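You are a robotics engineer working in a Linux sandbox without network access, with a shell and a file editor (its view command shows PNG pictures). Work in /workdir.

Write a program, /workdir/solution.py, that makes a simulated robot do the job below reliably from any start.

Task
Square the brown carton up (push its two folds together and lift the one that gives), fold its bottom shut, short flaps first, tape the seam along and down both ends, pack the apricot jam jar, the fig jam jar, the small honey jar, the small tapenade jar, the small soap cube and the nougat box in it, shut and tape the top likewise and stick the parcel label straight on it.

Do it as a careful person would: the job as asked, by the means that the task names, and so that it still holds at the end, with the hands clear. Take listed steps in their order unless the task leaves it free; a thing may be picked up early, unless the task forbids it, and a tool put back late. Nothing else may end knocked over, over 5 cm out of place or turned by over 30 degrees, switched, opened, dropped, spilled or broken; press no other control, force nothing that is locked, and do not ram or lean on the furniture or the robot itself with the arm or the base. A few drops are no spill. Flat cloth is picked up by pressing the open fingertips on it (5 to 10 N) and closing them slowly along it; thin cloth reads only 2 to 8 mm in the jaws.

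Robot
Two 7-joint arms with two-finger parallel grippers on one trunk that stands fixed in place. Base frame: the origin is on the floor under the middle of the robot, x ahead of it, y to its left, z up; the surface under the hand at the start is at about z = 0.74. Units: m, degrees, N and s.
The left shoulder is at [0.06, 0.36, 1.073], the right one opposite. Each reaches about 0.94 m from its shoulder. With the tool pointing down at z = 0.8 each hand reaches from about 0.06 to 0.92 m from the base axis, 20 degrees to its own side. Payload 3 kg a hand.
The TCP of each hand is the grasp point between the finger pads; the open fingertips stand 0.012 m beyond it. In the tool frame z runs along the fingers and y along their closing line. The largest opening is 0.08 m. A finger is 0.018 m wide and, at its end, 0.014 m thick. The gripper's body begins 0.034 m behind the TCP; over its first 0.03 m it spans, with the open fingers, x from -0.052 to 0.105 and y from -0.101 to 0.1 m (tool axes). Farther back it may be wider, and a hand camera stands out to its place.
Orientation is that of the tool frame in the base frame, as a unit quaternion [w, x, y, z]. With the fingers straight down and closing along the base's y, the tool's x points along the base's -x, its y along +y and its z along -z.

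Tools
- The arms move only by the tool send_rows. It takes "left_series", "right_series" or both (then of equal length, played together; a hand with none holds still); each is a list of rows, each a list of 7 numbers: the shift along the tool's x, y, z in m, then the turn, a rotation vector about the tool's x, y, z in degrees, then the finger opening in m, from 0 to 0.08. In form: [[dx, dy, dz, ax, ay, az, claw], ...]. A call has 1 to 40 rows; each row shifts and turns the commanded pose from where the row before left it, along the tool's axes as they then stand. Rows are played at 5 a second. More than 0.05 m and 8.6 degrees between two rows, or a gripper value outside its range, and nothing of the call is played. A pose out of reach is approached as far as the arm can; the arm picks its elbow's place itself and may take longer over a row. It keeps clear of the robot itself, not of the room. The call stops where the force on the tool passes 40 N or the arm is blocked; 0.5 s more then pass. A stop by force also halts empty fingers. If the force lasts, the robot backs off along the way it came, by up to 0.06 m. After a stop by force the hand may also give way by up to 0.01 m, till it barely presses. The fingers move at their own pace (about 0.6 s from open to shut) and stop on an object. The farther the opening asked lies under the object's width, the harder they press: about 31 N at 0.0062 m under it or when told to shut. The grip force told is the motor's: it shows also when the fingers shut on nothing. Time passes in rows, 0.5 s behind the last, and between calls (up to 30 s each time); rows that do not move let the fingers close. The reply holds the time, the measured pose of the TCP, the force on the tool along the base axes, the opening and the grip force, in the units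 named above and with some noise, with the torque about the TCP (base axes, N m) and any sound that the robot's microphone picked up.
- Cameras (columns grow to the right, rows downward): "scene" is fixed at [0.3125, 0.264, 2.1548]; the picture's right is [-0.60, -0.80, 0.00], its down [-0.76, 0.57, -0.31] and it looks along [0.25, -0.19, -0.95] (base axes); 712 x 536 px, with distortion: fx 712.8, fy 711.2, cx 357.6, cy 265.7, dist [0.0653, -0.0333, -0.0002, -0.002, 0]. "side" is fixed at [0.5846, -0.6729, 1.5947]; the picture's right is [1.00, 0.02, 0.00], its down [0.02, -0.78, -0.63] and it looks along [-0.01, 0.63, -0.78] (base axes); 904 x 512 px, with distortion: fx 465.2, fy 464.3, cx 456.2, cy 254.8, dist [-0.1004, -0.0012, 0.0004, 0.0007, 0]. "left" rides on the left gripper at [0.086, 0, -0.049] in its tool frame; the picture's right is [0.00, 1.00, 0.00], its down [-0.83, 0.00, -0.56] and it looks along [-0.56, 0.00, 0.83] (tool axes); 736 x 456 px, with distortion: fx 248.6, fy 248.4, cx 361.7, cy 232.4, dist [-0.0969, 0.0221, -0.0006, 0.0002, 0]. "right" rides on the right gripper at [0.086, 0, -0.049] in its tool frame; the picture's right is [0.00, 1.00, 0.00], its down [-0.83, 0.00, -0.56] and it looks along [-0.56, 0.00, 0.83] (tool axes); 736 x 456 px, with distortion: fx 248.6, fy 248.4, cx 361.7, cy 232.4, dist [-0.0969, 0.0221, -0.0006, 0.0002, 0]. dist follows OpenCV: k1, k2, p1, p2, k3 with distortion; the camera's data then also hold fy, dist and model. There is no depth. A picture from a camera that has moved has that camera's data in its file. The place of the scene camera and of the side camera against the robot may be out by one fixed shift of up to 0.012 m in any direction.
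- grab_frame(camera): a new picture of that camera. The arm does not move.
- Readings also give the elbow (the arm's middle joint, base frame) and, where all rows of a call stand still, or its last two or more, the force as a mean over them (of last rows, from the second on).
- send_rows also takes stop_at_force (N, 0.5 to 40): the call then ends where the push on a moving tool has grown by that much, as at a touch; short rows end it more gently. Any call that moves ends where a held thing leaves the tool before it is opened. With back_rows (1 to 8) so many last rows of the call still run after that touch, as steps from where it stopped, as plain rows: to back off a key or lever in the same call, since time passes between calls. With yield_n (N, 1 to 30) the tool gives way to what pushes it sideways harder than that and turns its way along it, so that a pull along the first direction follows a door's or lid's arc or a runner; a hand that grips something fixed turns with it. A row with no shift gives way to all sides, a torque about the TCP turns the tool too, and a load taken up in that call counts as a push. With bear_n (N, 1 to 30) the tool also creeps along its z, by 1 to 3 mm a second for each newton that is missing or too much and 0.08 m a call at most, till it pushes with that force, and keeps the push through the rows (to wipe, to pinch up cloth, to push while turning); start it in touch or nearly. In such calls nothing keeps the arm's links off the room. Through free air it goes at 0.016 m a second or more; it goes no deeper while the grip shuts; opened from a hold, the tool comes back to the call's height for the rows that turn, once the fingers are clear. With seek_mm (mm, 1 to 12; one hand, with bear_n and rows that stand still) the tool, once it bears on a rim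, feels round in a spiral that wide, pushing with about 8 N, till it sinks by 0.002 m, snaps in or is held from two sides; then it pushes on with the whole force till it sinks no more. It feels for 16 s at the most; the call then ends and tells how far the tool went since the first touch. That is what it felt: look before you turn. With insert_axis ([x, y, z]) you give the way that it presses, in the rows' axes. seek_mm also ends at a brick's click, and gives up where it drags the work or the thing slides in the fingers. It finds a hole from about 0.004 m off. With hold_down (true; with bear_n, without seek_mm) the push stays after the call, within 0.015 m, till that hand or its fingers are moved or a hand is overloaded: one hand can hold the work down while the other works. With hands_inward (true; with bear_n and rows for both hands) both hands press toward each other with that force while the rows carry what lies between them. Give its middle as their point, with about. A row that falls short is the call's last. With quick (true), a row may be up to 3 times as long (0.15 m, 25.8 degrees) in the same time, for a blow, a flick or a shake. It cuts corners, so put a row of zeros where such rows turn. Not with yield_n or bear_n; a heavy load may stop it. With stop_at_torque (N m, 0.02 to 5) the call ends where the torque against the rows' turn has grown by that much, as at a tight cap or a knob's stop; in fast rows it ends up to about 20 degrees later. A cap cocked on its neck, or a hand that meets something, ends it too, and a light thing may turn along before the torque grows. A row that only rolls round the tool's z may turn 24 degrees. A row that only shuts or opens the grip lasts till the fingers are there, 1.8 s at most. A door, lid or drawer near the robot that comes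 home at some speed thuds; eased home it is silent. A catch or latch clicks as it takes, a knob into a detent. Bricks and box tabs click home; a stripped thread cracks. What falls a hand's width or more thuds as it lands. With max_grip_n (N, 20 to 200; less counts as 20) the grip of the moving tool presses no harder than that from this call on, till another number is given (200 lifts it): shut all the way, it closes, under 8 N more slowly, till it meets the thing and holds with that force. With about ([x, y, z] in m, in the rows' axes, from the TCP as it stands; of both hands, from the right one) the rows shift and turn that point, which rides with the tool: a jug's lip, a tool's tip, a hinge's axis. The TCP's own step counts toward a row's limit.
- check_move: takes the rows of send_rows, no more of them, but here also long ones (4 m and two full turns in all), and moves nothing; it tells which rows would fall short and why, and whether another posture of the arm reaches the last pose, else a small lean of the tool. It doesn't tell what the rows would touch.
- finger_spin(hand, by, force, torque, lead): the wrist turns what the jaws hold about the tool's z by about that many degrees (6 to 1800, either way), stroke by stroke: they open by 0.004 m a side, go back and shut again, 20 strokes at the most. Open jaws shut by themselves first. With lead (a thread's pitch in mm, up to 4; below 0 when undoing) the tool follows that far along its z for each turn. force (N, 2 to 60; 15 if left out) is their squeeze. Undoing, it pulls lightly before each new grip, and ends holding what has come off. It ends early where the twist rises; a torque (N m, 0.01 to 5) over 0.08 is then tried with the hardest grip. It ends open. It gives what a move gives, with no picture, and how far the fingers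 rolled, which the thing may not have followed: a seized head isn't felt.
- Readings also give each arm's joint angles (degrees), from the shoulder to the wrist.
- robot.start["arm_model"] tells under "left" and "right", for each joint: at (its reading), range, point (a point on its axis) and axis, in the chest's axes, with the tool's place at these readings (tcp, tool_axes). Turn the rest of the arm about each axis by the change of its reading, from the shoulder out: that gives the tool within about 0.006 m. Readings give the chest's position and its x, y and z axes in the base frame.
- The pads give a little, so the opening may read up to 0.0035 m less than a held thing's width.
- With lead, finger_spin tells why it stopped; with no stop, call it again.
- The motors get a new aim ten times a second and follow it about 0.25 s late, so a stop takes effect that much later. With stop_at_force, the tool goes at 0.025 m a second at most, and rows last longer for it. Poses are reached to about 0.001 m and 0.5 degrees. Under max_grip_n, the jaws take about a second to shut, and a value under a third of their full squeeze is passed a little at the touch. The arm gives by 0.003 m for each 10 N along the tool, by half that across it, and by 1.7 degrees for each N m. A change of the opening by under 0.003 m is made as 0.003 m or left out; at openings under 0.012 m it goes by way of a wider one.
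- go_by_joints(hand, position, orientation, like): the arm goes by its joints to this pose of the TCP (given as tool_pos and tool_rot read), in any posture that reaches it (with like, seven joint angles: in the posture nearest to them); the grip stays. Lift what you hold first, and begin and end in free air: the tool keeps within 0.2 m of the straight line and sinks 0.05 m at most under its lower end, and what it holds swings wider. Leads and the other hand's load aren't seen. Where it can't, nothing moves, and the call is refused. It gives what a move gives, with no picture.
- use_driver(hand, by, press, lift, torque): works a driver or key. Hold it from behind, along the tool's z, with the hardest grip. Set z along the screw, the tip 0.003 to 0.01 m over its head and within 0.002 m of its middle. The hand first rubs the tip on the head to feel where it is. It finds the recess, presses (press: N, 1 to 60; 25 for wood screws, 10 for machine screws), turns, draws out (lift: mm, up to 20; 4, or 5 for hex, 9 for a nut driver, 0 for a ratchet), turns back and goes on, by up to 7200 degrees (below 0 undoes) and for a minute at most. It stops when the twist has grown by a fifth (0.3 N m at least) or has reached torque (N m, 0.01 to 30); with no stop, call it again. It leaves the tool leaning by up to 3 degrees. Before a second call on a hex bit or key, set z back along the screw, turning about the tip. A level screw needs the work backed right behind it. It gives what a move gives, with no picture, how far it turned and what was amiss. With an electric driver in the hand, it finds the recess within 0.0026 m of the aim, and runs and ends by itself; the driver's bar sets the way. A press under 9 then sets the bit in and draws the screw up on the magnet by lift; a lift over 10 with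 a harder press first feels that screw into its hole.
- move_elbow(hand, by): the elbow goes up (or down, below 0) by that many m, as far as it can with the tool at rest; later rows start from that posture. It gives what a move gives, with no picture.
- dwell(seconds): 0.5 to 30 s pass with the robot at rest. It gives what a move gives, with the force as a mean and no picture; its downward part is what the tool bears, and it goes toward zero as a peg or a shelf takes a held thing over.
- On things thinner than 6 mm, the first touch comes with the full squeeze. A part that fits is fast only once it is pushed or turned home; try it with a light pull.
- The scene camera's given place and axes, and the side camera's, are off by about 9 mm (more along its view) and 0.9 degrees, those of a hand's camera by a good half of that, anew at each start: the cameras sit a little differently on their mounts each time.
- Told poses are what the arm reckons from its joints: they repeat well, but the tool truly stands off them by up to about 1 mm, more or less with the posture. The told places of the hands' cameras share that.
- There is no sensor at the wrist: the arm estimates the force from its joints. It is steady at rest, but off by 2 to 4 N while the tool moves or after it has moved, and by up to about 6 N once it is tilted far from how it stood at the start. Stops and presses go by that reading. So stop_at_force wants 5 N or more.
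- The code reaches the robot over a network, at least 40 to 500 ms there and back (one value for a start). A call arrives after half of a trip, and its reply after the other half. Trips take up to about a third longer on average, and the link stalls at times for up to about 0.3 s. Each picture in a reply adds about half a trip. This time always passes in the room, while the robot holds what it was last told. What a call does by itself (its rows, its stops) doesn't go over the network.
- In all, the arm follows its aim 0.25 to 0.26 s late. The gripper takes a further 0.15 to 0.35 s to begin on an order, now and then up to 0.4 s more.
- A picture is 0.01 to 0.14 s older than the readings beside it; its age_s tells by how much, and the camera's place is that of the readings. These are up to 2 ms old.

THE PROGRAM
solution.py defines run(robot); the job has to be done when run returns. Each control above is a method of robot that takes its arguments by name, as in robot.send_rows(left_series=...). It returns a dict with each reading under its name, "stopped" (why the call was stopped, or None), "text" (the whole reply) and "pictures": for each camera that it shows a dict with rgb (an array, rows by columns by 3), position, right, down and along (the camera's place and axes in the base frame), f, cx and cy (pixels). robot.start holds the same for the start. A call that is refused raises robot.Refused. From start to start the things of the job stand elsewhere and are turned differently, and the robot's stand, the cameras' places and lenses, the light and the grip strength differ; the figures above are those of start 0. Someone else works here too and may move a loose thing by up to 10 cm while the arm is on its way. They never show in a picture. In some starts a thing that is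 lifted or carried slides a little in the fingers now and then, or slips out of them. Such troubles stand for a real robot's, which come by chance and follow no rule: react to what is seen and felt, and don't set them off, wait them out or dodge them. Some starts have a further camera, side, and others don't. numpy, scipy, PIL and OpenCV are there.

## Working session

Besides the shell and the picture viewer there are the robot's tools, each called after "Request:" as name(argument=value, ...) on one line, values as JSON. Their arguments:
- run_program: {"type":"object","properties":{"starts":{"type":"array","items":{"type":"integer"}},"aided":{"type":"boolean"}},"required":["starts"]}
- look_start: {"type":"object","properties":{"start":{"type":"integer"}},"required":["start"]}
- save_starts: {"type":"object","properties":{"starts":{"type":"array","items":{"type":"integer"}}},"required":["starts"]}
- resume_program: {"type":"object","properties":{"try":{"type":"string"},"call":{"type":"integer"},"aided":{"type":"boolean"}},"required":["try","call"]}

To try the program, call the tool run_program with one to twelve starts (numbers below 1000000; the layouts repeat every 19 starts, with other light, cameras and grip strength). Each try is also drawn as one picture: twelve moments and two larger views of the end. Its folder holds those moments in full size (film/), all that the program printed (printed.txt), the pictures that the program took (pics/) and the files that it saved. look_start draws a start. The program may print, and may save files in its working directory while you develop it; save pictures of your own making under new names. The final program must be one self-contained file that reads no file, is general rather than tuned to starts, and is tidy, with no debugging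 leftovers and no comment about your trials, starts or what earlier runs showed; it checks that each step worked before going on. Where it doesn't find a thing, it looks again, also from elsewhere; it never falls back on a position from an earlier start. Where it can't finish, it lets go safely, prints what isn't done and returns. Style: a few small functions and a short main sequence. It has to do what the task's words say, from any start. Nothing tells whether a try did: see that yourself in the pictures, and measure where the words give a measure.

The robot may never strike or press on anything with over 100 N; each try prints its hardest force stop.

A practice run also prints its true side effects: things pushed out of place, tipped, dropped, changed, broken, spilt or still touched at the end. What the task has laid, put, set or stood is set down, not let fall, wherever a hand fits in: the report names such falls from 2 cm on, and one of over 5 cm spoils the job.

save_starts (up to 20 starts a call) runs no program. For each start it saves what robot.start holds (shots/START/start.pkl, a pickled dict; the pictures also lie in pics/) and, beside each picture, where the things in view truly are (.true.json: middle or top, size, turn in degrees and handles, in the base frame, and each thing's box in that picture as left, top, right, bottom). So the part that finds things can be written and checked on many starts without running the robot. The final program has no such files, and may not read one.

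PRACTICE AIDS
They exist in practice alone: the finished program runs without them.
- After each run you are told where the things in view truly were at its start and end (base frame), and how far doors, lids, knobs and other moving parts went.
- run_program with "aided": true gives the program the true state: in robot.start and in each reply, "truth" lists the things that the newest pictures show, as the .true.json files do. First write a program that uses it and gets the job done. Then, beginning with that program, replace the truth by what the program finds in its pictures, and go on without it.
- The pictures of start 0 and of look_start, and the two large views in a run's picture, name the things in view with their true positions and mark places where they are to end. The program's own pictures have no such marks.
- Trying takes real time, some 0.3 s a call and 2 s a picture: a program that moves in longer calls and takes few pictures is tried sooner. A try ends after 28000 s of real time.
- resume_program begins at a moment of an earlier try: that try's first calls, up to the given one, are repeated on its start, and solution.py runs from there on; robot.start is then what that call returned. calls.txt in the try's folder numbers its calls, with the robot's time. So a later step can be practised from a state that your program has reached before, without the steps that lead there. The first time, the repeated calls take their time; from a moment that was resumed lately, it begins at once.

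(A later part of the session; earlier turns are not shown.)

Request:
run_program(starts=[4,8,11,0,9,13,15,16], aided=true)

```text
start 4: the program ran to its end; ended at 323 s after 95 calls; force stops 0; side effects: none; picture: runs/060_start4/film.png
truly, at the start (base frame, m): brown carton middle [0.647, 0.027, 0.741], turned -119.0 degrees; apricot jam jar middle [0.744, 0.284, 0.774], turned 93.0 degrees; brown carton inside top [0.61, 0.047, 0.813], turned -119.0 degrees; fig jam jar middle [0.74, 0.366, 0.774], turned 93.0 degrees; small honey jar middle [0.66, 0.279, 0.774], turned 93.0 degrees; small tapenade jar middle [0.655, 0.361, 0.774], turned 93.0 degrees; small soap cube middle [0.829, 0.288, 0.767], turned 93.0 degrees; nougat box middle [0.825, 0.37, 0.765], turned 93.0 degrees; parcel label middle [0.67, -0.513, 0.815], turned -89.0 degrees; brown carton back top flap middle [0.653, -0.136, 0.75], turned to 0.0 degrees (shut 90.0, open 0.0); brown carton right top flap middle [0.635, -0.16, 0.744], turned to -0.0 degrees (shut 90.0, open 0.0); goods tray middle [0.742, 0.325, 0.748], turned 93.0 degrees; brown carton back wall middle [0.58, -0.096, 0.75], turned to 178.0 degrees (shut 90.0, open 0.0); brown carton right wall middle [0.566, -0.122, 0.744], turned to 2.0 degrees (shut 90.0, open 0.0); green tape gun middle [0.674, -0.336, 0.769], turned -4.0 degrees; brown carton left bottom flap middle [0.592, 0.092, 0.747], turned to 0.0 degrees (shut 90.0, open 0.0)
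truly, at the end (base frame, m): apricot jam jar middle [0.744, 0.284, 0.774], turned 93.0 degrees; brown carton inside top [0.601, 0.05, 0.813], turned -118.0 degrees; fig jam jar middle [0.74, 0.366, 0.774], turned 93.0 degrees; small honey jar middle [0.66, 0.279, 0.774], turned 93.0 degrees; small tapenade jar middle [0.655, 0.361, 0.774], turned 93.0 degrees; small soap cube middle [0.829, 0.288, 0.767], turned 93.0 degrees; nougat box middle [0.825, 0.37, 0.765], turned 93.0 degrees; parcel label middle [0.67, -0.513, 0.815], turned -89.0 degrees; brown carton left bottom flap middle [0.582, 0.094, 0.747], turned to 0.0 degrees (shut 90.0, open 0.0); brown carton left wall middle [0.653, 0.057, 0.747], turned to 2.0 degrees (shut 90.0, open 0.0); brown carton front bottom flap middle [0.565, 0.069, 0.742], turned to 0.1 degrees (shut 90.0, open 0.0); brown carton left top flap middle [0.723, 0.02, 0.747], turned to 0.0 degrees (shut 90.0, open 0.0); brown carton front top flap middle [0.712, -0.008, 0.742], turned to 0.4 degrees (shut 90.0, open 0.0); green tape gun middle [0.752, -0.053, 0.769], turned -1.0 degrees; brown carton back bottom flap middle [0.5, -0.055, 0.75], turned to 0.0 degrees (shut 90.0, open 0.0); brown carton back wall middle [0.574, -0.094, 0.75], turned to 178.0 degrees (shut 90.0, open 0.0)
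truly, parts that move: brown carton back top flap turns from 90 (shut) to 0 (open) degrees: 0 at the start, 0 to 0.5 on the way, 0.5 at the end; brown carton right top flap turns from 90 (shut) to 0 (open) degrees: -0 at the start, -0 to -0 on the way, -0 at the end; brown carton back wall turns from 90 (shut) to 0 (open) degrees: 178 at the start, 178 to 178 on the way, 178 at the end; brown carton right wall turns from 90 (shut) to 0 (open) degrees: 2 at the start, 2 to 2 on the way, 2 at the end; brown carton left bottom flap turns from 90 (shut) to 0 (open) degrees: 0 at the start, 0 to 0 on the way, 0 at the end; brown carton right bottom flap turns from 90 (shut) to 0 (open) degrees: -0 at the start, -0 to -0 on the way, -0 at the end; brown carton back bottom flap turns from 90 (shut) to 0 (open) degrees: 0 at the start, 0 to 0 on the way, 0 at the end; brown carton front bottom flap turns from 90 (shut) to 0 (open) degrees: 0 at the start, 0 to 0.1 on the way, 0.1 at the end

start 8: the program ran to its end; ended at 430 s after 114 calls; force stops 0; side effects: none; picture: runs/060_start8/film.png
truly, at the start (base frame, m): apricot jam jar middle [0.632, 0.468, 0.774], turned -106.0 degrees; brown carton inside top [0.646, 0.152, 0.813], turned -126.0 degrees; fig jam jar middle [0.61, 0.389, 0.774], turned -106.0 degrees; small honey jar middle [0.714, 0.445, 0.774], turned -106.0 degrees; small tapenade jar middle [0.692, 0.366, 0.774], turned -106.0 degrees; small soap cube middle [0.55, 0.491, 0.767], turned -106.0 degrees; nougat box middle [0.528, 0.412, 0.765], turned -106.0 degrees; parcel label middle [0.689, -0.404, 0.815], turned -97.0 degrees; goods tray middle [0.621, 0.429, 0.748], turned -106.0 degrees; brown carton right bottom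 flap middle [0.516, 0.036, 0.744], turned to -0.0 degrees (shut 90.0, open 0.0); brown carton back bottom flap middle [0.531, 0.062, 0.75], turned to 0.0 degrees (shut 90.0, open 0.0); brown carton right wall middle [0.581, -0.011, 0.744], turned to 2.0 degrees (shut 90.0, open 0.0); brown carton back wall middle [0.598, 0.014, 0.75], turned to 178.0 degrees (shut 90.0, open 0.0); brown carton back top flap middle [0.665, -0.035, 0.75], turned to 0.0 degrees (shut 90.0, open 0.0); green tape gun middle [0.635, -0.243, 0.769], turned 4.0 degrees; brown carton left bottom flap middle [0.634, 0.198, 0.747], turned to 0.0 degrees (shut 90.0, open 0.0)
truly, at the end (base frame, m): apricot jam jar middle [0.632, 0.468, 0.774], turned -106.0 degrees; brown carton inside top [0.653, 0.164, 0.817], turned -131.0 degrees; fig jam jar middle [0.61, 0.389, 0.774], turned -106.0 degrees; small honey jar middle [0.714, 0.445, 0.774], turned -106.0 degrees; small tapenade jar middle [0.692, 0.366, 0.774], turned -106.0 degrees; small soap cube middle [0.55, 0.491, 0.767], turned -106.0 degrees; nougat box middle [0.528, 0.412, 0.765], turned -106.0 degrees; parcel label middle [0.689, -0.404, 0.815], turned -97.0 degrees; brown carton left bottom flap middle [0.646, 0.213, 0.752], turned to 0.2 degrees (shut 90.0, open 0.0); brown carton front bottom flap middle [0.624, 0.193, 0.745], turned to 0.1 degrees (shut 90.0, open 0.0); brown carton left wall middle [0.706, 0.161, 0.752], turned to 2.0 degrees (shut 90.0, open 0.0); brown carton back bottom flap middle [0.531, 0.088, 0.748], turned to 0.1 degrees (shut 90.0, open 0.0); goods tray middle [0.621, 0.429, 0.748], turned -106.0 degrees; brown carton left top flap middle [0.765, 0.108, 0.752], turned to 0.1 degrees (shut 90.0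, open 0.0); brown carton front top flap middle [0.748, 0.083, 0.745], turned to 0.1 degrees (shut 90.0, open 0.0); brown carton back wall middle [0.593, 0.033, 0.748], turned to 178.0 degrees (shut 90.0, open 0.0)
truly, parts that move: brown carton right bottom flap turns from 90 (shut) to 0 (open) degrees: -0 at the start, -0 to 0.3 on the way, 0.3 at the end; brown carton back bottom flap turns from 90 (shut) to 0 (open) degrees: 0 at the start, 0 to 0.1 on the way, 0.1 at the end; brown carton right wall turns from 90 (shut) to 0 (open) degrees: 2 at the start, 2 to 2 on the way, 2 at the end; brown carton back wall turns from 90 (shut) to 0 (open) degrees: 178 at the start, 178 to 178 on the way, 178 at the end; brown carton back top flap turns from 90 (shut) to 0 (open) degrees: 0 at the start, 0 to 0.5 on the way, 0.4 at the end; brown carton left bottom flap turns from 90 (shut) to 0 (open) degrees: 0 at the start, 0 to 0.2 on the way, 0.2 at the end; brown carton front bottom flap turns from 90 (shut) to 0 (open) degrees: 0 at the start, 0 to 0.1 on the way, 0.1 at the end; brown carton left wall turns from 90 (shut) to 0 (open) degrees: 2 at the start, 2 to 2 on the way, 2 at the end

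start 11: the program ran to its end; ended at 278 s after 93 calls; force stops 0; side effects: none; picture: runs/060_start11/film.png
truly, at the start (base frame, m): brown carton middle [0.611, 0.073, 0.741], turned -16.0 degrees; apricot jam jar middle [0.775, 0.374, 0.774], turned -108.0 degrees; brown carton inside top [0.599, 0.033, 0.813], turned -16.0 degrees; fig jam jar middle [0.75, 0.296, 0.774], turned -108.0 degrees; small honey jar middle [0.856, 0.348, 0.774], turned -108.0 degrees; small tapenade jar middle [0.831, 0.27, 0.774], turned -108.0 degrees; small soap cube middle [0.694, 0.4, 0.767], turned -108.0 degrees; nougat box middle [0.669, 0.321, 0.765], turned -108.0 degrees; parcel label middle [0.674, -0.517, 0.815], turned -78.0 degrees; green tape gun middle [0.648, -0.298, 0.769], turned 0.0 degrees; brown carton front bottom flap middle [0.588, -0.006, 0.741], turned to 0.0 degrees (shut 90.0, open 0.0); brown carton left bottom flap middle [0.56, 0.005, 0.747], turned to 0.0 degrees (shut 90.0, open 0.0); brown carton back bottom flap middle [0.723, -0.045, 0.75], turned to 0.0 degrees (shut 90.0, open 0.0); brown carton left top flap middle [0.604, 0.158, 0.747], turned to 0.0 degrees (shut 90.0, open 0.0); brown carton right bottom flap middle [0.753, -0.05, 0.744], turned to -0.0 degrees (shut 90.0, open 0.0); brown carton front top flap middle [0.634, 0.153, 0.741], turned to 0.0 degrees (shut 90.0, open 0.0)
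truly, at the end (base frame, m): brown carton middle [0.599, 0.07, 0.742], turned -8.0 degrees; apricot jam jar middle [0.775, 0.374, 0.774], turned -108.0 degrees; brown carton inside top [0.593, 0.029, 0.813], turned -8.0 degrees; fig jam jar middle [0.75, 0.296, 0.774], turned -108.0 degrees; small honey jar middle [0.856, 0.348, 0.774], turned -108.0 degrees; small tapenade jar middle [0.831, 0.27, 0.774], turned -108.0 degrees; small soap cube middle [0.694, 0.4, 0.767], turned -108.0 degrees; nougat box middle [0.669, 0.321, 0.765], turned -108.0 degrees; parcel label middle [0.674, -0.517, 0.815], turned -78.0 degrees; brown carton left top flap middle [0.581, 0.154, 0.747], turned to 0.1 degrees (shut 90.0, open 0.0); brown carton front top flap middle [0.611, 0.152, 0.742], turned to 0.4 degrees (shut 90.0, open 0.0); brown carton back top flap middle [0.75, 0.132, 0.75], turned to 0.0 degrees (shut 90.0, open 0.0); goods tray middle [0.763, 0.335, 0.748], turned -108.0 degrees; brown carton left wall middle [0.569, 0.075, 0.748], turned to 2.0 degrees (shut 90.0, open 0.0); brown carton back wall middle [0.737, 0.05, 0.75], turned to 178.0 degrees (shut 90.0, open 0.0); brown carton left bottom flap middle [0.557, -0.004, 0.748], turned to -0.1 degrees (shut 90.0, open 0.0)
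truly, parts that move: brown carton front bottom flap turns from 90 (shut) to 0 (open) degrees: 0 at the start, 0 to 0.6 on the way, 0.6 at the end; brown carton left bottom flap turns from 90 (shut) to 0 (open) degrees: 0 at the start, -0.1 to 0 on the way, -0.1 at the end; brown carton back bottom flap turns from 90 (shut) to 0 (open) degrees: 0 at the start, 0 to 1.2 on the way, 1.2 at the end; brown carton left top flap turns from 90 (shut) to 0 (open) degrees: 0 at the start, 0 to 0.1 on the way, 0.1 at the end; brown carton right bottom flap turns from 90 (shut) to 0 (open) degrees: -0 at the start, -0.7 to -0 on the way, -0.7 at the end; brown carton front top flap turns from 90 (shut) to 0 (open) degrees: 0 at the start, 0 to 0.4 on the way, 0.4 at the end; brown carton left wall turns from 90 (shut) to 0 (open) degrees: 2 at the start, 2 to 2 on the way, 2 at the end; brown carton back top flap turns from 90 (shut) to 0 (open) degrees: 0 at the start, 0 to 0 on the way, 0 at the end

start 0: the program ran to its end; ended at 405 s after 114 calls; force stops 0; side effects: none; picture: runs/060_start0/film.png
truly, at the start (base frame, m): brown carton middle [0.552, 0.057, 0.741], turned -55.0 degrees; apricot jam jar middle [0.734, 0.365, 0.774], turned -134.0 degrees; brown carton inside top [0.517, 0.033, 0.813], turned -55.0 degrees; fig jam jar middle [0.677, 0.305, 0.774], turned -134.0 degrees; small honey jar middle [0.796, 0.306, 0.774], turned -134.0 degrees; small tapenade jar middle [0.739, 0.247, 0.774], turned -134.0 degrees; small soap cube middle [0.673, 0.423, 0.767], turned -134.0 degrees; nougat box middle [0.616, 0.364, 0.765], turned -134.0 degrees; parcel label middle [0.62, -0.454, 0.815], turned -99.0 degrees; brown carton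 front bottom flap middle [0.484, 0.009, 0.741], turned to 0.0 degrees (shut 90.0, open 0.0); brown carton left bottom flap middle [0.469, 0.036, 0.747], turned to 0.0 degrees (shut 90.0, open 0.0); brown carton back bottom flap middle [0.564, -0.105, 0.75], turned to 0.0 degrees (shut 90.0, open 0.0); brown carton left wall middle [0.534, 0.081, 0.747], turned to 2.0 degrees (shut 90.0, open 0.0); brown carton back wall middle [0.632, -0.058, 0.75], turned to 178.0 degrees (shut 90.0, open 0.0); brown carton left top flap middle [0.599, 0.127, 0.747], turned to 0.0 degrees (shut 90.0, open 0.0); brown carton front top flap middle [0.619, 0.104, 0.741], turned to 0.0 degrees (shut 90.0, open 0.0)
truly, at the end (base frame, m): brown carton middle [0.551, 0.058, 0.745], turned -55.0 degrees; apricot jam jar middle [0.734, 0.365, 0.774], turned -134.0 degrees; brown carton inside top [0.518, 0.032, 0.816], turned -55.0 degrees; fig jam jar middle [0.677, 0.305, 0.774], turned -134.0 degrees; small honey jar middle [0.796, 0.306, 0.774], turned -134.0 degrees; small tapenade jar middle [0.739, 0.247, 0.774], turned -134.0 degrees; small soap cube middle [0.673, 0.423, 0.767], turned -134.0 degrees; nougat box middle [0.616, 0.364, 0.765], turned -134.0 degrees; parcel label middle [0.62, -0.454, 0.815], turned -99.0 degrees; brown carton left top flap middle [0.599, 0.128, 0.752], turned to 0.1 degrees (shut 90.0, open 0.0); brown carton front top flap middle [0.619, 0.105, 0.745], turned to 0.1 degrees (shut 90.0, open 0.0); brown carton left wall middle [0.534, 0.083, 0.752], turned to 2.0 degrees (shut 90.0, open 0.0); green tape gun middle [0.661, -0.03, 0.777], turned 2.0 degrees; goods tray middle [0.706, 0.335, 0.748], turned -134.0 degrees; brown carton back top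 flap middle [0.699, -0.01, 0.748], turned to 0.4 degrees (shut 90.0, open 0.0); brown carton left bottom flap middle [0.469, 0.037, 0.752], turned to 0.3 degrees (shut 90.0, open 0.0)
truly, parts that move: brown carton front bottom flap turns from 90 (shut) to 0 (open) degrees: 0 at the start, 0 to 0.1 on the way, 0.1 at the end; brown carton left bottom flap turns from 90 (shut) to 0 (open) degrees: 0 at the start, 0 to 0.3 on the way, 0.3 at the end; brown carton back bottom flap turns from 90 (shut) to 0 (open) degrees: 0 at the start, 0 to 0.3 on the way, 0.3 at the end; brown carton left wall turns from 90 (shut) to 0 (open) degrees: 2 at the start, 2 to 2 on the way, 2 at the end; brown carton back wall turns from 90 (shut) to 0 (open) degrees: 178 at the start, 178 to 178 on the way, 178 at the end; brown carton left top flap turns from 90 (shut) to 0 (open) degrees: 0 at the start, 0 to 0.1 on the way, 0.1 at the end; brown carton front top flap turns from 90 (shut) to 0 (open) degrees: 0 at the start, 0 to 0.1 on the way, 0.1 at the end; brown carton right bottom flap turns from 90 (shut) to 0 (open) degrees: -0 at the start, -0 to -0 on the way, -0 at the end

start 9: the program ran to its end; ended at 118 s after 49 calls; force stops 0; side effects: none; picture: runs/060_start9/film.png
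truly, at the start (base frame, m): brown carton middle [0.587, 0.035, 0.741], turned -69.0 degrees; apricot jam jar middle [0.591, 0.318, 0.774], turned 69.0 degrees; brown carton inside top [0.547, 0.02, 0.813], turned -69.0 degrees; fig jam jar middle [0.62, 0.395, 0.774], turned 69.0 degrees; small honey jar middle [0.512, 0.348, 0.774], turned 69.0 degrees; small tapenade jar middle [0.541, 0.425, 0.774], turned 69.0 degrees; small soap cube middle [0.671, 0.288, 0.767], turned 69.0 degrees; nougat box middle [0.7, 0.365, 0.765], turned 69.0 degrees; parcel label middle [0.612, -0.463, 0.815], turned -83.0 degrees; brown carton back bottom flap middle [0.559, -0.125, 0.75], turned to 0.0 degrees (shut 90.0, open 0.0); brown carton front bottom flap middle [0.509, 0.005, 0.741], turned to 0.0 degrees (shut 90.0, open 0.0); brown carton left bottom flap middle [0.502, 0.035, 0.747], turned to 0.0 degrees (shut 90.0, open 0.0); brown carton back wall middle [0.636, -0.096, 0.75], turned to 178.0 degrees (shut 90.0, open 0.0); brown carton left wall middle [0.576, 0.063, 0.747], turned to 2.0 degrees (shut 90.0, open 0.0); goods tray middle [0.606, 0.357, 0.748], turned 69.0 degrees; brown carton back top flap middle [0.714, -0.067, 0.75], turned to 0.0 degrees (shut 90.0, open 0.0)
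truly, at the end (base frame, m): brown carton middle [0.587, 0.035, 0.741], turned -69.0 degrees; apricot jam jar middle [0.591, 0.318, 0.774], turned 69.0 degrees; brown carton inside top [0.547, 0.02, 0.813], turned -69.0 degrees; fig jam jar middle [0.62, 0.395, 0.774], turned 69.0 degrees; small honey jar middle [0.512, 0.348, 0.774], turned 69.0 degrees; small tapenade jar middle [0.541, 0.425, 0.774], turned 69.0 degrees; small soap cube middle [0.671, 0.288, 0.767], turned 69.0 degrees; nougat box middle [0.7, 0.365, 0.765], turned 69.0 degrees; parcel label middle [0.612, -0.463, 0.815], turned -83.0 degrees; green tape gun middle [0.605, -0.334, 0.767], turned 4.0 degrees; label feeder middle [0.638, -0.46, 0.777], turned -83.0 degrees; brown carton back bottom flap middle [0.559, -0.125, 0.75], turned to 0.0 degrees (shut 90.0, open 0.0); brown carton back wall middle [0.636, -0.096, 0.75], turned to 178.0 degrees (shut 90.0, open 0.0); brown carton back top flap middle [0.714, -0.067, 0.75], turned to 0.0 degrees (shut 90.0, open 0.0); brown carton front bottom flap middle [0.509, 0.005, 0.741], turned to 0.0 degrees (shut 90.0, open 0.0); carton leaflet middle [0.896, -0.241, 0.873], turned -82.0 degrees
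truly, parts that move: brown carton back bottom flap turns from 90 (shut) to 0 (open) degrees: 0 at the start, 0 to 0 on the way, 0 at the end; brown carton front bottom flap turns from 90 (shut) to 0 (open) degrees: 0 at the start, 0 to 0 on the way, 0 at the end; brown carton left bottom flap turns from 90 (shut) to 0 (open) degrees: 0 at the start, 0 to 0 on the way, 0 at the end; brown carton back wall turns from 90 (shut) to 0 (open) degrees: 178 at the start, 178 to 178 on the way, 178 at the end; brown carton left wall turns from 90 (shut) to 0 (open) degrees: 2 at the start, 2 to 2 on the way, 2 at the end; brown carton back top flap turns from 90 (shut) to 0 (open) degrees: 0 at the start, 0 to 0 on the way, 0 at the end; brown carton left top flap turns from 90 (shut) to 0 (open) degrees: 0 at the start, 0 to 0 on the way, 0 at the end; brown carton right bottom flap turns from 90 (shut) to 0 (open) degrees: -0 at the start, -0 to -0 on the way, -0 at the end

start 13: the program ran to its end; ended at 296 s after 91 calls; force stops 0; side effects: none; picture: runs/060_start13/film.png
truly, at the start (base frame, m): brown carton middle [0.579, 0.154, 0.741], turned -90.0 degrees; apricot jam jar middle [0.694, 0.478, 0.774], turned -47.0 degrees; brown carton inside top [0.537, 0.154, 0.813], turned -90.0 degrees; fig jam jar middle [0.75, 0.419, 0.774], turned -47.0 degrees; small honey jar middle [0.756, 0.537, 0.774], turned -47.0 degrees; small tapenade jar middle [0.812, 0.477, 0.774], turned -47.0 degrees; small soap cube middle [0.632, 0.42, 0.767], turned -47.0 degrees; nougat box middle [0.688, 0.36, 0.765], turned -47.0 degrees; parcel label middle [0.64, -0.364, 0.815], turned -76.0 degrees; brown carton back top flap middle [0.663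, 0.015, 0.75], turned to 0.0 degrees (shut 90.0, open 0.0); brown carton back wall middle [0.58, 0.014, 0.75], turned to 178.0 degrees (shut 90.0, open 0.0); goods tray middle [0.722, 0.449, 0.748], turned -47.0 degrees; green tape gun middle [0.619, -0.202, 0.769], turned -2.0 degrees; brown carton back bottom flap middle [0.497, 0.013, 0.75], turned to 0.0 degrees (shut 90.0, open 0.0); brown carton front top flap middle [0.662, 0.155, 0.741], turned to 0.0 degrees (shut 90.0, open 0.0); brown carton left bottom flap middle [0.499, 0.183, 0.747], turned to 0.0 degrees (shut 90.0, open 0.0)
truly, at the end (base frame, m): apricot jam jar middle [0.694, 0.478, 0.774], turned -47.0 degrees; brown carton inside top [0.531, 0.156, 0.816], turned -89.0 degrees; fig jam jar middle [0.75, 0.419, 0.774], turned -47.0 degrees; small honey jar middle [0.756, 0.537, 0.774], turned -47.0 degrees; small tapenade jar middle [0.812, 0.477, 0.774], turned -47.0 degrees; small soap cube middle [0.632, 0.42, 0.767], turned -47.0 degrees; nougat box middle [0.688, 0.36, 0.765], turned -47.0 degrees; parcel label middle [0.64, -0.364, 0.815], turned -76.0 degrees; brown carton left top flap middle [0.652, 0.191, 0.752], turned to 0.2 degrees (shut 90.0, open 0.0); brown carton left wall middle [0.572, 0.189, 0.752], turned to 2.0 degrees (shut 90.0, open 0.0); brown carton front top flap middle [0.656, 0.161, 0.745], turned to 0.1 degrees (shut 90.0, open 0.0); brown carton left bottom flap middle [0.493, 0.188, 0.753], turned to -1.0 degrees (shut 90.0, open 0.0); brown carton front bottom flap middle [0.49, 0.158, 0.746], turned to 1.1 degrees (shut 90.0, open 0.0); brown carton back wall middle [0.576, 0.02, 0.748], turned to 178.0 degrees (shut 90.0, open 0.0); brown carton back top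 flap middle [0.658, 0.021, 0.748], turned to 0.3 degrees (shut 90.0, open 0.0); green tape gun middle [0.599, -0.032, 0.777], turned -59.0 degrees
truly, parts that move: brown carton back top flap turns from 90 (shut) to 0 (open) degrees: 0 at the start, 0 to 0.3 on the way, 0.3 at the end; brown carton back wall turns from 90 (shut) to 0 (open) degrees: 178 at the start, 178 to 178 on the way, 178 at the end; brown carton back bottom flap turns from 90 (shut) to 0 (open) degrees: 0 at the start, 0 to 0.4 on the way, 0.4 at the end; brown carton front top flap turns from 90 (shut) to 0 (open) degrees: 0 at the start, 0 to 0.1 on the way, 0.1 at the end; brown carton left bottom flap turns from 90 (shut) to 0 (open) degrees: 0 at the start, -1 to 0 on the way, -1 at the end; brown carton front bottom flap turns from 90 (shut) to 0 (open) degrees: 0 at the start, 0 to 1.1 on the way, 1.1 at the end; brown carton left wall turns from 90 (shut) to 0 (open) degrees: 2 at the start, 2 to 2 on the way, 2 at the end; brown carton left top flap turns from 90 (shut) to 0 (open) degrees: 0 at the start, 0 to 0.2 on the way, 0.2 at the end

start 15: the program ran to its end; ended at 175 s after 62 calls; force stops 0; side effects: none; picture: runs/060_start15/film.png
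truly, at the start (base frame, m): brown carton middle [0.653, 0.185, 0.741], turned -103.0 degrees; apricot jam jar middle [0.59, 0.487, 0.774], turned -86.0 degrees; brown carton inside top [0.612, 0.194, 0.813], turned -103.0 degrees; fig jam jar middle [0.596, 0.406, 0.774], turned -86.0 degrees; small honey jar middle [0.675, 0.493, 0.774], turned -86.0 degrees; small tapenade jar middle [0.681, 0.411, 0.774], turned -86.0 degrees; small soap cube middle [0.506, 0.482, 0.767], turned -86.0 degrees; nougat box middle [0.511, 0.4, 0.765], turned -86.0 degrees; parcel label middle [0.6, -0.363, 0.815], turned -86.0 degrees; brown carton back wall middle [0.621, 0.048, 0.75], turned to 178.0 degrees (shut 90.0, open 0.0); brown carton back bottom flap middle [0.541, 0.067, 0.75], turned to 0.0 degrees (shut 90.0, open 0.0); brown carton back top flap middle [0.702, 0.029, 0.75], turned to 0.0 degrees (shut 90.0, open 0.0); brown carton right bottom flap middle [0.537, 0.037, 0.744], turned to -0.0 degrees (shut 90.0, open 0.0); goods tray middle [0.593, 0.446, 0.748], turned -86.0 degrees; green tape gun middle [0.605, -0.169, 0.769], turned 11.0 degrees; brown carton front bottom flap middle [0.572, 0.203, 0.741], turned to 0.0 degrees (shut 90.0, open 0.0)
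truly, at the end (base frame, m): brown carton middle [0.651, 0.185, 0.745], turned -103.0 degrees; apricot jam jar middle [0.59, 0.487, 0.774], turned -86.0 degrees; brown carton inside top [0.61, 0.192, 0.816], turned -103.0 degrees; fig jam jar middle [0.596, 0.406, 0.774], turned -86.0 degrees; small honey jar middle [0.675, 0.493, 0.774], turned -86.0 degrees; small tapenade jar middle [0.681, 0.411, 0.774], turned -86.0 degrees; small soap cube middle [0.506, 0.482, 0.767], turned -86.0 degrees; nougat box middle [0.511, 0.4, 0.765], turned -86.0 degrees; parcel label middle [0.6, -0.363, 0.815], turned -86.0 degrees; brown carton left wall middle [0.658, 0.214, 0.752], turned to 2.0 degrees (shut 90.0, open 0.0); brown carton back wall middle [0.621, 0.049, 0.748], turned to 178.0 degrees (shut 90.0, open 0.0); brown carton left bottom flap middle [0.58, 0.232, 0.752], turned to 0.1 degrees (shut 90.0, open 0.0); brown carton front bottom flap middle [0.571, 0.204, 0.745], turned to 0.0 degrees (shut 90.0, open 0.0); brown carton back bottom flap middle [0.54, 0.067, 0.748], turned to 0.0 degrees (shut 90.0, open 0.0); brown carton left top flap middle [0.736, 0.197, 0.752], turned to 0.1 degrees (shut 90.0, open 0.0); brown carton front top flap middle [0.732, 0.167, 0.745], turned to 0.1 degrees (shut 90.0, open 0.0)
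truly, parts that move: brown carton back wall turns from 90 (shut) to 0 (open) degrees: 178 at the start, 178 to 178 on the way, 178 at the end; brown carton back bottom flap turns from 90 (shut) to 0 (open) degrees: 0 at the start, 0 to 0 on the way, 0 at the end; brown carton back top flap turns from 90 (shut) to 0 (open) degrees: 0 at the start, 0 to 0.4 on the way, 0.4 at the end; brown carton right bottom flap turns from 90 (shut) to 0 (open) degrees: -0 at the start, -0 to 0.4 on the way, 0.4 at the end; brown carton front bottom flap turns from 90 (shut) to 0 (open) degrees: 0 at the start, 0 to 0 on the way, 0 at the end; brown carton left bottom flap turns from 90 (shut) to 0 (open) degrees: 0 at the start, 0 to 0.1 on the way, 0.1 at the end; brown carton left wall turns from 90 (shut) to 0 (open) degrees: 2 at the start, 2 to 2 on the way, 2 at the end; brown carton left top flap turns from 90 (shut) to 0 (open) degrees: 0 at the start, 0 to 0.1 on the way, 0.1 at the end

start 16: the program ran to its end; ended at 733 s after 167 calls; force stops 0; side effects: none; picture: runs/060_start16/film.png
truly, at the start (base frame, m): brown carton middle [0.629, 0.031, 0.741], turned -82.0 degrees; apricot jam jar middle [0.649, 0.33, 0.774], turned 172.0 degrees; brown carton inside top [0.588, 0.025, 0.813], turned -82.0 degrees; fig jam jar middle [0.568, 0.341, 0.774], turned 172.0 degrees; small honey jar middle [0.636, 0.245, 0.774], turned 172.0 degrees; small tapenade jar middle [0.555, 0.257, 0.774], turned 172.0 degrees; small soap cube middle [0.661, 0.414, 0.767], turned 172.0 degrees; nougat box middle [0.58, 0.426, 0.765], turned 172.0 degrees; parcel label middle [0.598, -0.456, 0.815], turned -100.0 degrees; brown carton back bottom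 flap middle [0.567, -0.119, 0.75], turned to 0.0 degrees (shut 90.0, open 0.0); brown carton right bottom flap middle [0.574, -0.148, 0.744], turned to -0.0 degrees (shut 90.0, open 0.0); brown carton back wall middle [0.649, -0.107, 0.75], turned to 178.0 degrees (shut 90.0, open 0.0); green tape gun middle [0.622, -0.283, 0.769], turned -3.0 degrees; brown carton back top flap middle [0.731, -0.096, 0.75], turned to 0.0 degrees (shut 90.0, open 0.0); brown carton front bottom flap middle [0.547, 0.02, 0.741], turned to 0.0 degrees (shut 90.0, open 0.0); brown carton left bottom flap middle [0.546, 0.05, 0.747], turned to 0.0 degrees (shut 90.0, open 0.0)
truly, at the end (base frame, m): apricot jam jar middle [0.649, 0.33, 0.774], turned 172.0 degrees; brown carton inside top [0.594, 0.03, 0.817], turned -83.0 degrees; fig jam jar middle [0.568, 0.341, 0.774], turned 172.0 degrees; small honey jar middle [0.636, 0.245, 0.774], turned 172.0 degrees; small tapenade jar middle [0.555, 0.257, 0.774], turned 172.0 degrees; small soap cube middle [0.661, 0.414, 0.767], turned 172.0 degrees; nougat box middle [0.58, 0.426, 0.765], turned 172.0 degrees; parcel label middle [0.598, -0.457, 0.815], turned -99.0 degrees; brown carton left wall middle [0.632, 0.067, 0.752], turned to 2.0 degrees (shut 90.0, open 0.0); brown carton left top flap middle [0.711, 0.076, 0.752], turned to -0.1 degrees (shut 90.0, open 0.0); brown carton left bottom flap middle [0.553, 0.057, 0.752], turned to 0.3 degrees (shut 90.0, open 0.0); brown carton front top flap middle [0.718, 0.047, 0.745], turned to 0.5 degrees (shut 90.0, open 0.0); brown carton front bottom flap middle [0.553, 0.027, 0.745], turned to 0.1 degrees (shut 90.0, open 0.0); goods tray middle [0.608, 0.336, 0.748], turned 172.0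 degrees; brown carton back wall middle [0.652, -0.102, 0.748], turned to 178.0 degrees (shut 90.0, open 0.0); brown carton back top flap middle [0.734, -0.092, 0.748], turned to 0.4 degrees (shut 90.0, open 0.0)
truly, parts that move: brown carton back bottom flap turns from 90 (shut) to 0 (open) degrees: 0 at the start, 0 to 0.4 on the way, 0.4 at the end; brown carton right bottom flap turns from 90 (shut) to 0 (open) degrees: -0 at the start, -0 to 0.1 on the way, 0.1 at the end; brown carton back wall turns from 90 (shut) to 0 (open) degrees: 178 at the start, 178 to 178 on the way, 178 at the end; brown carton back top flap turns from 90 (shut) to 0 (open) degrees: 0 at the start, -0.4 to 0.4 on the way, 0.4 at the end; brown carton front bottom flap turns from 90 (shut) to 0 (open) degrees: 0 at the start, 0 to 0.1 on the way, 0.1 at the end; brown carton left bottom flap turns from 90 (shut) to 0 (open) degrees: 0 at the start, 0 to 0.4 on the way, 0.3 at the end; brown carton right wall turns from 90 (shut) to 0 (open) degrees: 2 at the start, 2 to 2 on the way, 2 at the end; brown carton right top flap turns from 90 (shut) to 0 (open) degrees: -0 at the start, -0 to 0.7 on the way, 0.7 at the end
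```

```bash
cd /workdir; for s in 4 8 11 0 9 13 15 16; do ./L 060_start$s "" 130 | sed 's/| th.*y-\?[0-9]*//;s/ > \(.*\) find tape gun/\1/;s/\[.*,\([^,]*,[^,]*,[^,]*,[^,]*\)\]/[\1]/' | grep -av "^== [0-9]\|^runs/xx"; done
```

```text
runs/060_start4 15:21:39
24 677,-336,-3 n0 true 674,-336,769 y-4 t0 [.84,.24,.47,.48] 23s
== flip
#35 flip_gun |r 826,-358,1032 e 1,0,63 F 1,0,-1 w 22.0  STOP stopped in row 17 (right hand): the force o
40 678,-367,-3 n1 true 674,-367,767 y-2 t176 [.35,.83,.52,.48] 20s
#50 flip_gun |r 826,-358,1032 e -0,0,63 F 0,0,-2 w 21.8  STOP stopped in row 17 (right hand): the force 
55 688,-340,1 n0 true 686,-340,769 y0 t0 [.87,.21,.42,.4] 19s
== drop 4
#57 grip_gun |r 643,-356,774 e 1,1,5 F 1,-0,3  STOP stopped in row 9 (right hand): the force on the tool
 > find FAILED [.25,.12,.33,.38]
GUN FAILED a pose was out of reach
 > 71 find label 670,-514,1 n0 true 670,-513,815 y-89 t0 [.45,.87] 2s
== label 0 [.62,-.454,-9.0] -.08
LABEL FAILED a pose was out of reach
== label 8 [.689,-.404,-7.0] -.02
FAILED a pose was out of reach
Stopped,as a pose was out of reach. Not done: labels
runs/060_start8 15:21:39
24 635,-243,4 n0 true 635,-243,769 y4 t0 [.8,.27,.4,.43] 24s
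== flip
#35 flip_gun |r 787,-246,1031 e 1,1,62 F -1,-0,-4 w 22.1  STOP stopped in row 18 (right hand): the forc
40 641,-273,4 n1 true 640,-275,767 y5 t176 [.33,.78,.53,.5] 22s
#50 flip_gun |r 786,-249,1030 e 0,-1,61 F 0,1,-5 w 21.8  STOP stopped in row 17 (right hand): the force
55 648,-248,6 n0 true 647,-248,769 y5 t0 [.81,.27,.41,.47] 20s
== drop 4
66 578,-147,-21 n0 true 576,-146,770 y-22 t1 [.77,.18,.41,.41] 39s
77 634,-242,5 n0 true 633,-242,769 y4 t0 [.83,.26,.44,.47] 39s
== drop 5
 > find FAILED [.74,.17,.56,.64]
GUN FAILED a pose was out of reach
 > 90 find label 689,-404,-7 n0 true 689,-404,815 y-97 t0 [.83] 1s
== label 1 [.74,-.507,3.0] .045
LABEL FAILED a pose was out of reach
== label 9 [.612,-.463,7.0] -.08
FAILED a pose was out of reach
Stopped,as a pose was out of reach. Not done: labels
runs/060_start11 15:21:39
24 649,-299,0 n0 true 648,-298,769 y0 t0 [.89,.23,.43,.5] 23s
== flip
#29 flip_gun |r 521,-315,823 e -278,-2,-266 F -1,0,0  STOP stopped in row 5 (right hand): the held thing 
Trouble: stopped in row 5 (right hand): the held thing left the tool; the commanded pose is now the measured one
33 650,-298,1 n0 true 649,-298,769 y0 t0 [.9,.23,.44,.49] 21s
== drop 4
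 > find FAILED [.3,.62,.46,.69]
GUN FAILED a pose was out of reach
 > 48 find label 674,-517,12 n0 true 674,-517,815 y-78 t0 [.43,.95] 2s
== label 2 [.714,-.402,3.0] -.02
== label 10 [.637,-.414,8.0] .045
LABEL FAILED a pose was out of reach
== label 18 [.659,-.562,6.0] -.08
FAILED a pose was out of reach
Stopped,as a pose was out of reach. Not done: labels
runs/060_start0 15:21:39
24 608,-292,-5 n0 true 606,-292,769 y-6 t0 [.85,.32,.36,.39] 23s
== flip
#35 flip_gun |r 756,-320,1029 e -0,1,60 F 1,-1,-1 w 22.0  STOP stopped in row 18 (right hand): the force 
40 607,-323,-5 n1 true 605,-324,767 y-5 t176 [.37,.88,.54,.53] 19s
#50 flip_gun |r 758,-322,1031 e 1,-1,62 F -0,0,-2 w 21.8  STOP stopped in row 17 (right hand): the force 
55 615,-295,-3 n0 true 614,-295,769 y-3 t0 [.9,.34,.44,.46] 20s
== drop 4
#57 grip_gun |r 569,-308,773 e 0,1,4 F 0,3,1  STOP stopped in row 9 (right hand): the force on the tool c
 > find FAILED [.27,.17,.37,.54]
GUN FAILED a pose was out of reach
 > 69 find label 621,-455,-10 n0 true 620,-454,815 y-99 t0 [.93] 1s
== label 3 [.689,-.509,-2.0] -.08
== label 11 [.674,-.517,12.0] -.02
LABEL FAILED a pose was out of reach
== label 0 [.62,-.454,-9.0] -.08
FAILED a pose was out of reach
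Stopped,as a pose was out of reach. Not done: labels
runs/060_start9 15:21:39
24 599,-309,1 n0 true 597,-309,769 y0 t0 [.82,.29,.31,.33] 22s
== flip
#35 flip_gun |r 749,-322,1030 e -0,1,61 F -0,-2,-0 w 22.0  STOP stopped in row 17 (right hand): the force
Trouble: a pose was out of reach
 > find FAILED []
GUN FAILED a pose was out of reach
 > find FAILED []
FAILED a pose was out of reach
Stopped,as a pose was out of reach. Not done: labels
runs/060_start13 15:21:39
24 621,-203,-1 n0 true 619,-202,769 y-2 t0 [.87,.33,.47,.52] 24s
== flip
#35 flip_gun |r 772,-222,1030 e 1,-1,61 F -1,1,2 w 21.9  STOP stopped in row 18 (right hand): the force 
40 627,-230,0 n1 true 625,-230,767 y1 t176 [.34,.82,.57,.53] 20s
#50 flip_gun |r 770,-222,1030 e -0,-0,61 F 1,2,-1 w 21.9  STOP stopped in row 17 (right hand): the force
55 627,-206,1 n0 true 625,-205,769 y1 t0 [.9,.36,.43,.48] 19s
== drop 4
 > find FAILED [.87,.25,.53,.62]
GUN FAILED a pose was out of reach
 > 68 find label 640,-365,14 n0 true 640,-364,815 y-76 t0 [.9] 1s
== label 5 [.733,-.415,2.0] -.02
LABEL FAILED a pose was out of reach
== label 13 [.64,-.364,14.0] .045
FAILED a pose was out of reach
Stopped,as a pose was out of reach. Not done: labels
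runs/060_start15 15:21:39
24 608,-169,12 n0 true 605,-169,769 y11 t0 [.87,.3,.52,.56] 23s
== flip
Trouble: a pose was out of reach
#30 let_go |r 727,-160,1016 e -1,0,256 F -2,0,-5 w 22.1  STOP stopped in row 2 (right hand): the force 
 > find FAILED [.35,.87,.54,.55]
GUN FAILED a pose was out of reach
 > 38 find label 600,-363,5 n0 true 600,-363,815 y-86 t0 [.94] 1s
== label 6 [.653,-.568,17.0] -.08
LABEL FAILED a pose was out of reach
== label 14 [.715,-.356,-17.0] -.02
FAILED a pose was out of reach
Stopped,as a pose was out of reach. Not done: labels
runs/060_start16 15:21:39
24 623,-283,-2 n0 true 622,-283,769 y-3 t0 [.88,.31,.46,.49] 21s
== flip
#35 flip_gun |r 772,-303,1030 e -0,1,61 F -0,-1,-1 w 22.0  STOP stopped in row 18 (right hand): the force
40 625,-315,-2 n1 true 622,-317,767 y-2 t176 [.35,.87,.58,.54] 21s
#50 flip_gun |r 774,-304,1027 e 1,0,58 F 1,1,-1 w 22.0  STOP stopped in row 18 (right hand): the force on
55 631,-285,-0 n0 true 631,-285,769 y-1 t0 [.91,.34,.42,.44] 20s
== drop 4
#57 grip_gun |r 585,-299,780 e -0,1,11 F -0,2,4  STOP stopped in row 9 (right hand): the force on the too
67 609,-172,-18 n0 true 604,-171,777 y-19 t2 [.87,.28,.4,.46] 42s
#72 lay_gun |r 576,-296,775 e -1,1,6 F 1,6,-4 w 22.0  STOP stopped in row 9 (right hand): the force on th
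78 621,-288,-3 n0 true 620,-289,769 y-4 t0 [.9,.34,.42,.5] 40s
== drop 5
#80 grip_gun |r 575,-303,781 e 1,-1,12 F 0,2,1  STOP stopped in row 9 (right hand): the force on the tool
90 795,-155,-91 n1 true 791,-156,773 y-91 t174 [.4,.87,.51,.6] 37s
Trouble: a pose was out of reach
95 795,-155,-91 n1 true 791,-156,773 y-91 t174 [.4,.85,.5,.6] 18s
Trouble: a pose was out of reach
100 795,-155,-91 n1 true 791,-156,773 y-91 t174 [.41,.85,.5,.6] 18s
Trouble: a pose was out of reach
105 795,-157,-91 n1 true 791,-156,773 y-91 t174 [.4,.84,.49,.59] 16s
Trouble: a pose was out of reach
110 795,-155,-91 n1 true 791,-156,773 y-91 t174 [.4,.84,.48,.58] 18s
Trouble: a pose was out of reach
115 795,-155,-91 n1 true 791,-156,773 y-91 t174 [.41,.84,.49,.6] 17s
Trouble: a pose was out of reach
GUN FAILED the tape gun does not come to lie flat
 > 121 find label 598,-456,-9 n0 true 598,-457,815 y-99 t0 [.88] 1s
== label 7 [.714,-.51,.0] .045
== label 15 [.6,-.363,4.0] -.08
LABEL FAILED a pose was out of reach
== label 4 [.67,-.513,1.0] .045
FAILED a pose was out of reach
Stopped,as a pose was out of reach. Not done: labels
```

```bash
cd /workdir && for s in 4 8 11 0 9 13 15 16; do echo "-- $s"; grep -a "out of reach, appr" runs/060_start$s/log.txt | sed 's/| th.*NOTE//;s/approached as far as the arm can//;s/(1 is at the shoulder[^)]*)//;s/F [-0-9,]*//g' | cut -c1-230 | head -4; done
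```

```text
-- 4
#66 find |r 658,-159,980 e 0,-23,0   ['right hand out of reach, : row 6 (row 6: the arm would meet the other arm; short by 0.023 m and 0.0 degrees)']
#85 lay_label |l 616,138,949 e -0,193,84   ['left hand out of reach, : row 18 (row 18: the arm would meet the other arm; short by 0.008 m and 5.0 degrees)']
#89 let_go |r 524,-42,873 e 22,-23,-104   ['right hand out of reach, : row 1 (row 1: the arm would meet the other arm; short by 0.012 m and 0.0 degrees)']
#91 park |l 633,130,1080 e 183,-150,-0  |r 497,-299,1099 e 47,-19,19   ['left hand out of reach, : row 2 (row 2: joint 7 at its end ; short by 0.012 m and 7.0 degrees)']
-- 8
#87 find |r 586,-142,980 e 13,-67,0   ['right hand out of reach, : row 4 (row 4: the arm would meet the other arm; short by 0.034 m and 0.0 degrees)']
#104 lay_label |l 613,250,938 e -3,180,73   ['left hand out of reach, : row 20 (row 20: the arm would meet the other arm; short by 0.011 m and 8.0 degrees)']
#108 let_go |r 515,70,900 e 22,3,-83   ['right hand out of reach, : row 2 (row 2: the arm would meet the other arm; short by 0.006 m and 0.0 degrees)']
#110 park |l 620,246,1080 e 170,-34,0  |r 494,-297,1098 e 44,-17,18   ['left hand out of reach, : row 3 (row 3: joint 2, 7 at its end ; short by 0.01 m and 7.0 degrees)']
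-- 11
#43 find |r 591,-127,980 e 5,-32,0   ['right hand out of reach, : row 6 (row 6: the arm would meet the other arm; short by 0.033 m and 0.0 degrees)']
#83 lay_label |l 618,247,939 e 1,177,74   ['left hand out of reach, : row 20 (row 20: the arm would meet the other arm; short by 0.011 m and 8.0 degrees)']
#87 let_go |r 517,72,893 e 24,3,-90   ['right hand out of reach, : row 2 (row 2: the arm would meet the other arm; short by 0.014 m and 0.0 degrees)']
#89 park |l 624,244,1079 e 174,-36,-1  |r 494,-297,1098 e 44,-17,18   ['left hand out of reach, : row 3 (row 3: joint 2, 7 at its end ; short by 0.008 m and 6.0 degrees)']
-- 0
#66 find |r 620,-141,980 e -11,-47,-0   ['right hand out of reach, : row 5 (row 5: the arm would meet the other arm; short by 0.014 m and 0.0 degrees)']
#104 lay_label |l 613,193,943 e -3,187,78   ['left hand out of reach, : row 19 (row 19: the arm would meet the other arm; short by 0.008 m and 6.0 degrees)']
#110 park |l 627,185,1079 e 177,-95,-1  |r 497,-300,1098 e 47,-19,18   ['left hand out of reach, : row 2 (row 2: joint 7 at its end ; short by 0.007 m and 5.0 degrees)']
#112 let_go |l 627,185,1082 e -19,6,-121   ['left hand out of reach, : row 1 (row 1: joint 7 at its end ; short by 0.014 m and 0.0 degrees)']
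-- 9
#36 flip_gun |r 464,-327,778 e -1,1,8  w 22.4  ['right hand out of reach, : row 40 (row 40: joint 5 at its end ; short by 0.006 m and 0.0 degrees)']
#37 let_go |r 465,-328,775 e 1,-1,15  w 22.4  ['right hand out of reach, : row 1 (row 1: joint 5 at its end ; short by 0.015 m and 0.0 degrees)']
#40 find |r 516,-318,943 e -54,-9,-37   ['right hand out of reach, : row 14 (row 14: joint 5, 6 at its end ; short by 0.004 m and 4.0 degrees)']
#42 find |r 516,-317,942 e -104,-37,-38   ['right hand out of reach, : row 1 (row 1: joint 5, 6 at its end ; short by 0.01 m and 6.0 degrees)']
-- 13
#65 find |r 586,-126,979 e 13,-97,-1   ['right hand out of reach, : row 3 (row 3: the arm would meet the other arm; short by 0.027 m and 0.0 degrees)']
#81 lay_label |l 616,198,950 e -0,194,85   ['left hand out of reach, : row 18 (row 18: the arm would meet the other arm; short by 0.008 m and 6.0 degrees)']
#85 let_go |r 509,33,946 e 6,-7,-31   ['right hand out of reach, : row 5 (row 5: the arm would meet the other arm; short by 0.013 m and 0.0 degrees)']
#87 park |l 611,201,1080 e 161,-79,-1  |r 492,-297,1097 e 42,-17,17   ['left hand out of reach, : row 4 (row 4: joint 2, 7 at its end ; short by 0.009 m and 6.0 degrees)']
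-- 15
#29 flip_gun |r 727,-160,1074 e -30,-6,-16  w 22.1  ['right hand out of reach, : row 30 (row 30: the arm would meet the other arm; short by 0.006 m and 0.0 degrees)']
#32 let_go |r 728,-160,1092 e 1,-1,-54   ['right hand out of reach, : row 5 (row 5: the arm would meet the other arm; short by 0.017 m and 0.0 degrees)']
#35 find |r 532,-103,981 e 7,-9,1   ['right hand out of reach, : row 3 (row 3: the arm would meet the other arm; short by 0.013 m and 0.0 degrees)']
#52 lay_label |l 610,136,946 e -6,190,81   ['left hand out of reach, : row 19 (row 19: joint 2, 7 at its end ; short by 0.011 m and 8.0 degrees)']
-- 16
#91 grip_gun |r 779,-80,946 e -34,-60,132   ['right hand out of reach, : row 7 (row 7: the arm would meet the other arm; short by 0.007 m and 4.0 degrees)']
#93 let_go |r 779,-81,946 e -0,-0,-130   ['right hand out of reach, : row 1 (row 1: the arm would meet the other arm; short by 0.019 m and 0.0 degrees)']
#96 grip_gun |r 781,-80,946 e -31,-59,132   ['right hand out of reach, : row 7 (row 7: the arm would meet the other arm; short by 0.003 m and 2.0 degrees)']
#98 let_go |r 781,-80,946 e -0,-0,-130   ['right hand out of reach, : row 1 (row 1: the arm would meet the other arm; short by 0.019 m and 0.0 degrees)']
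```

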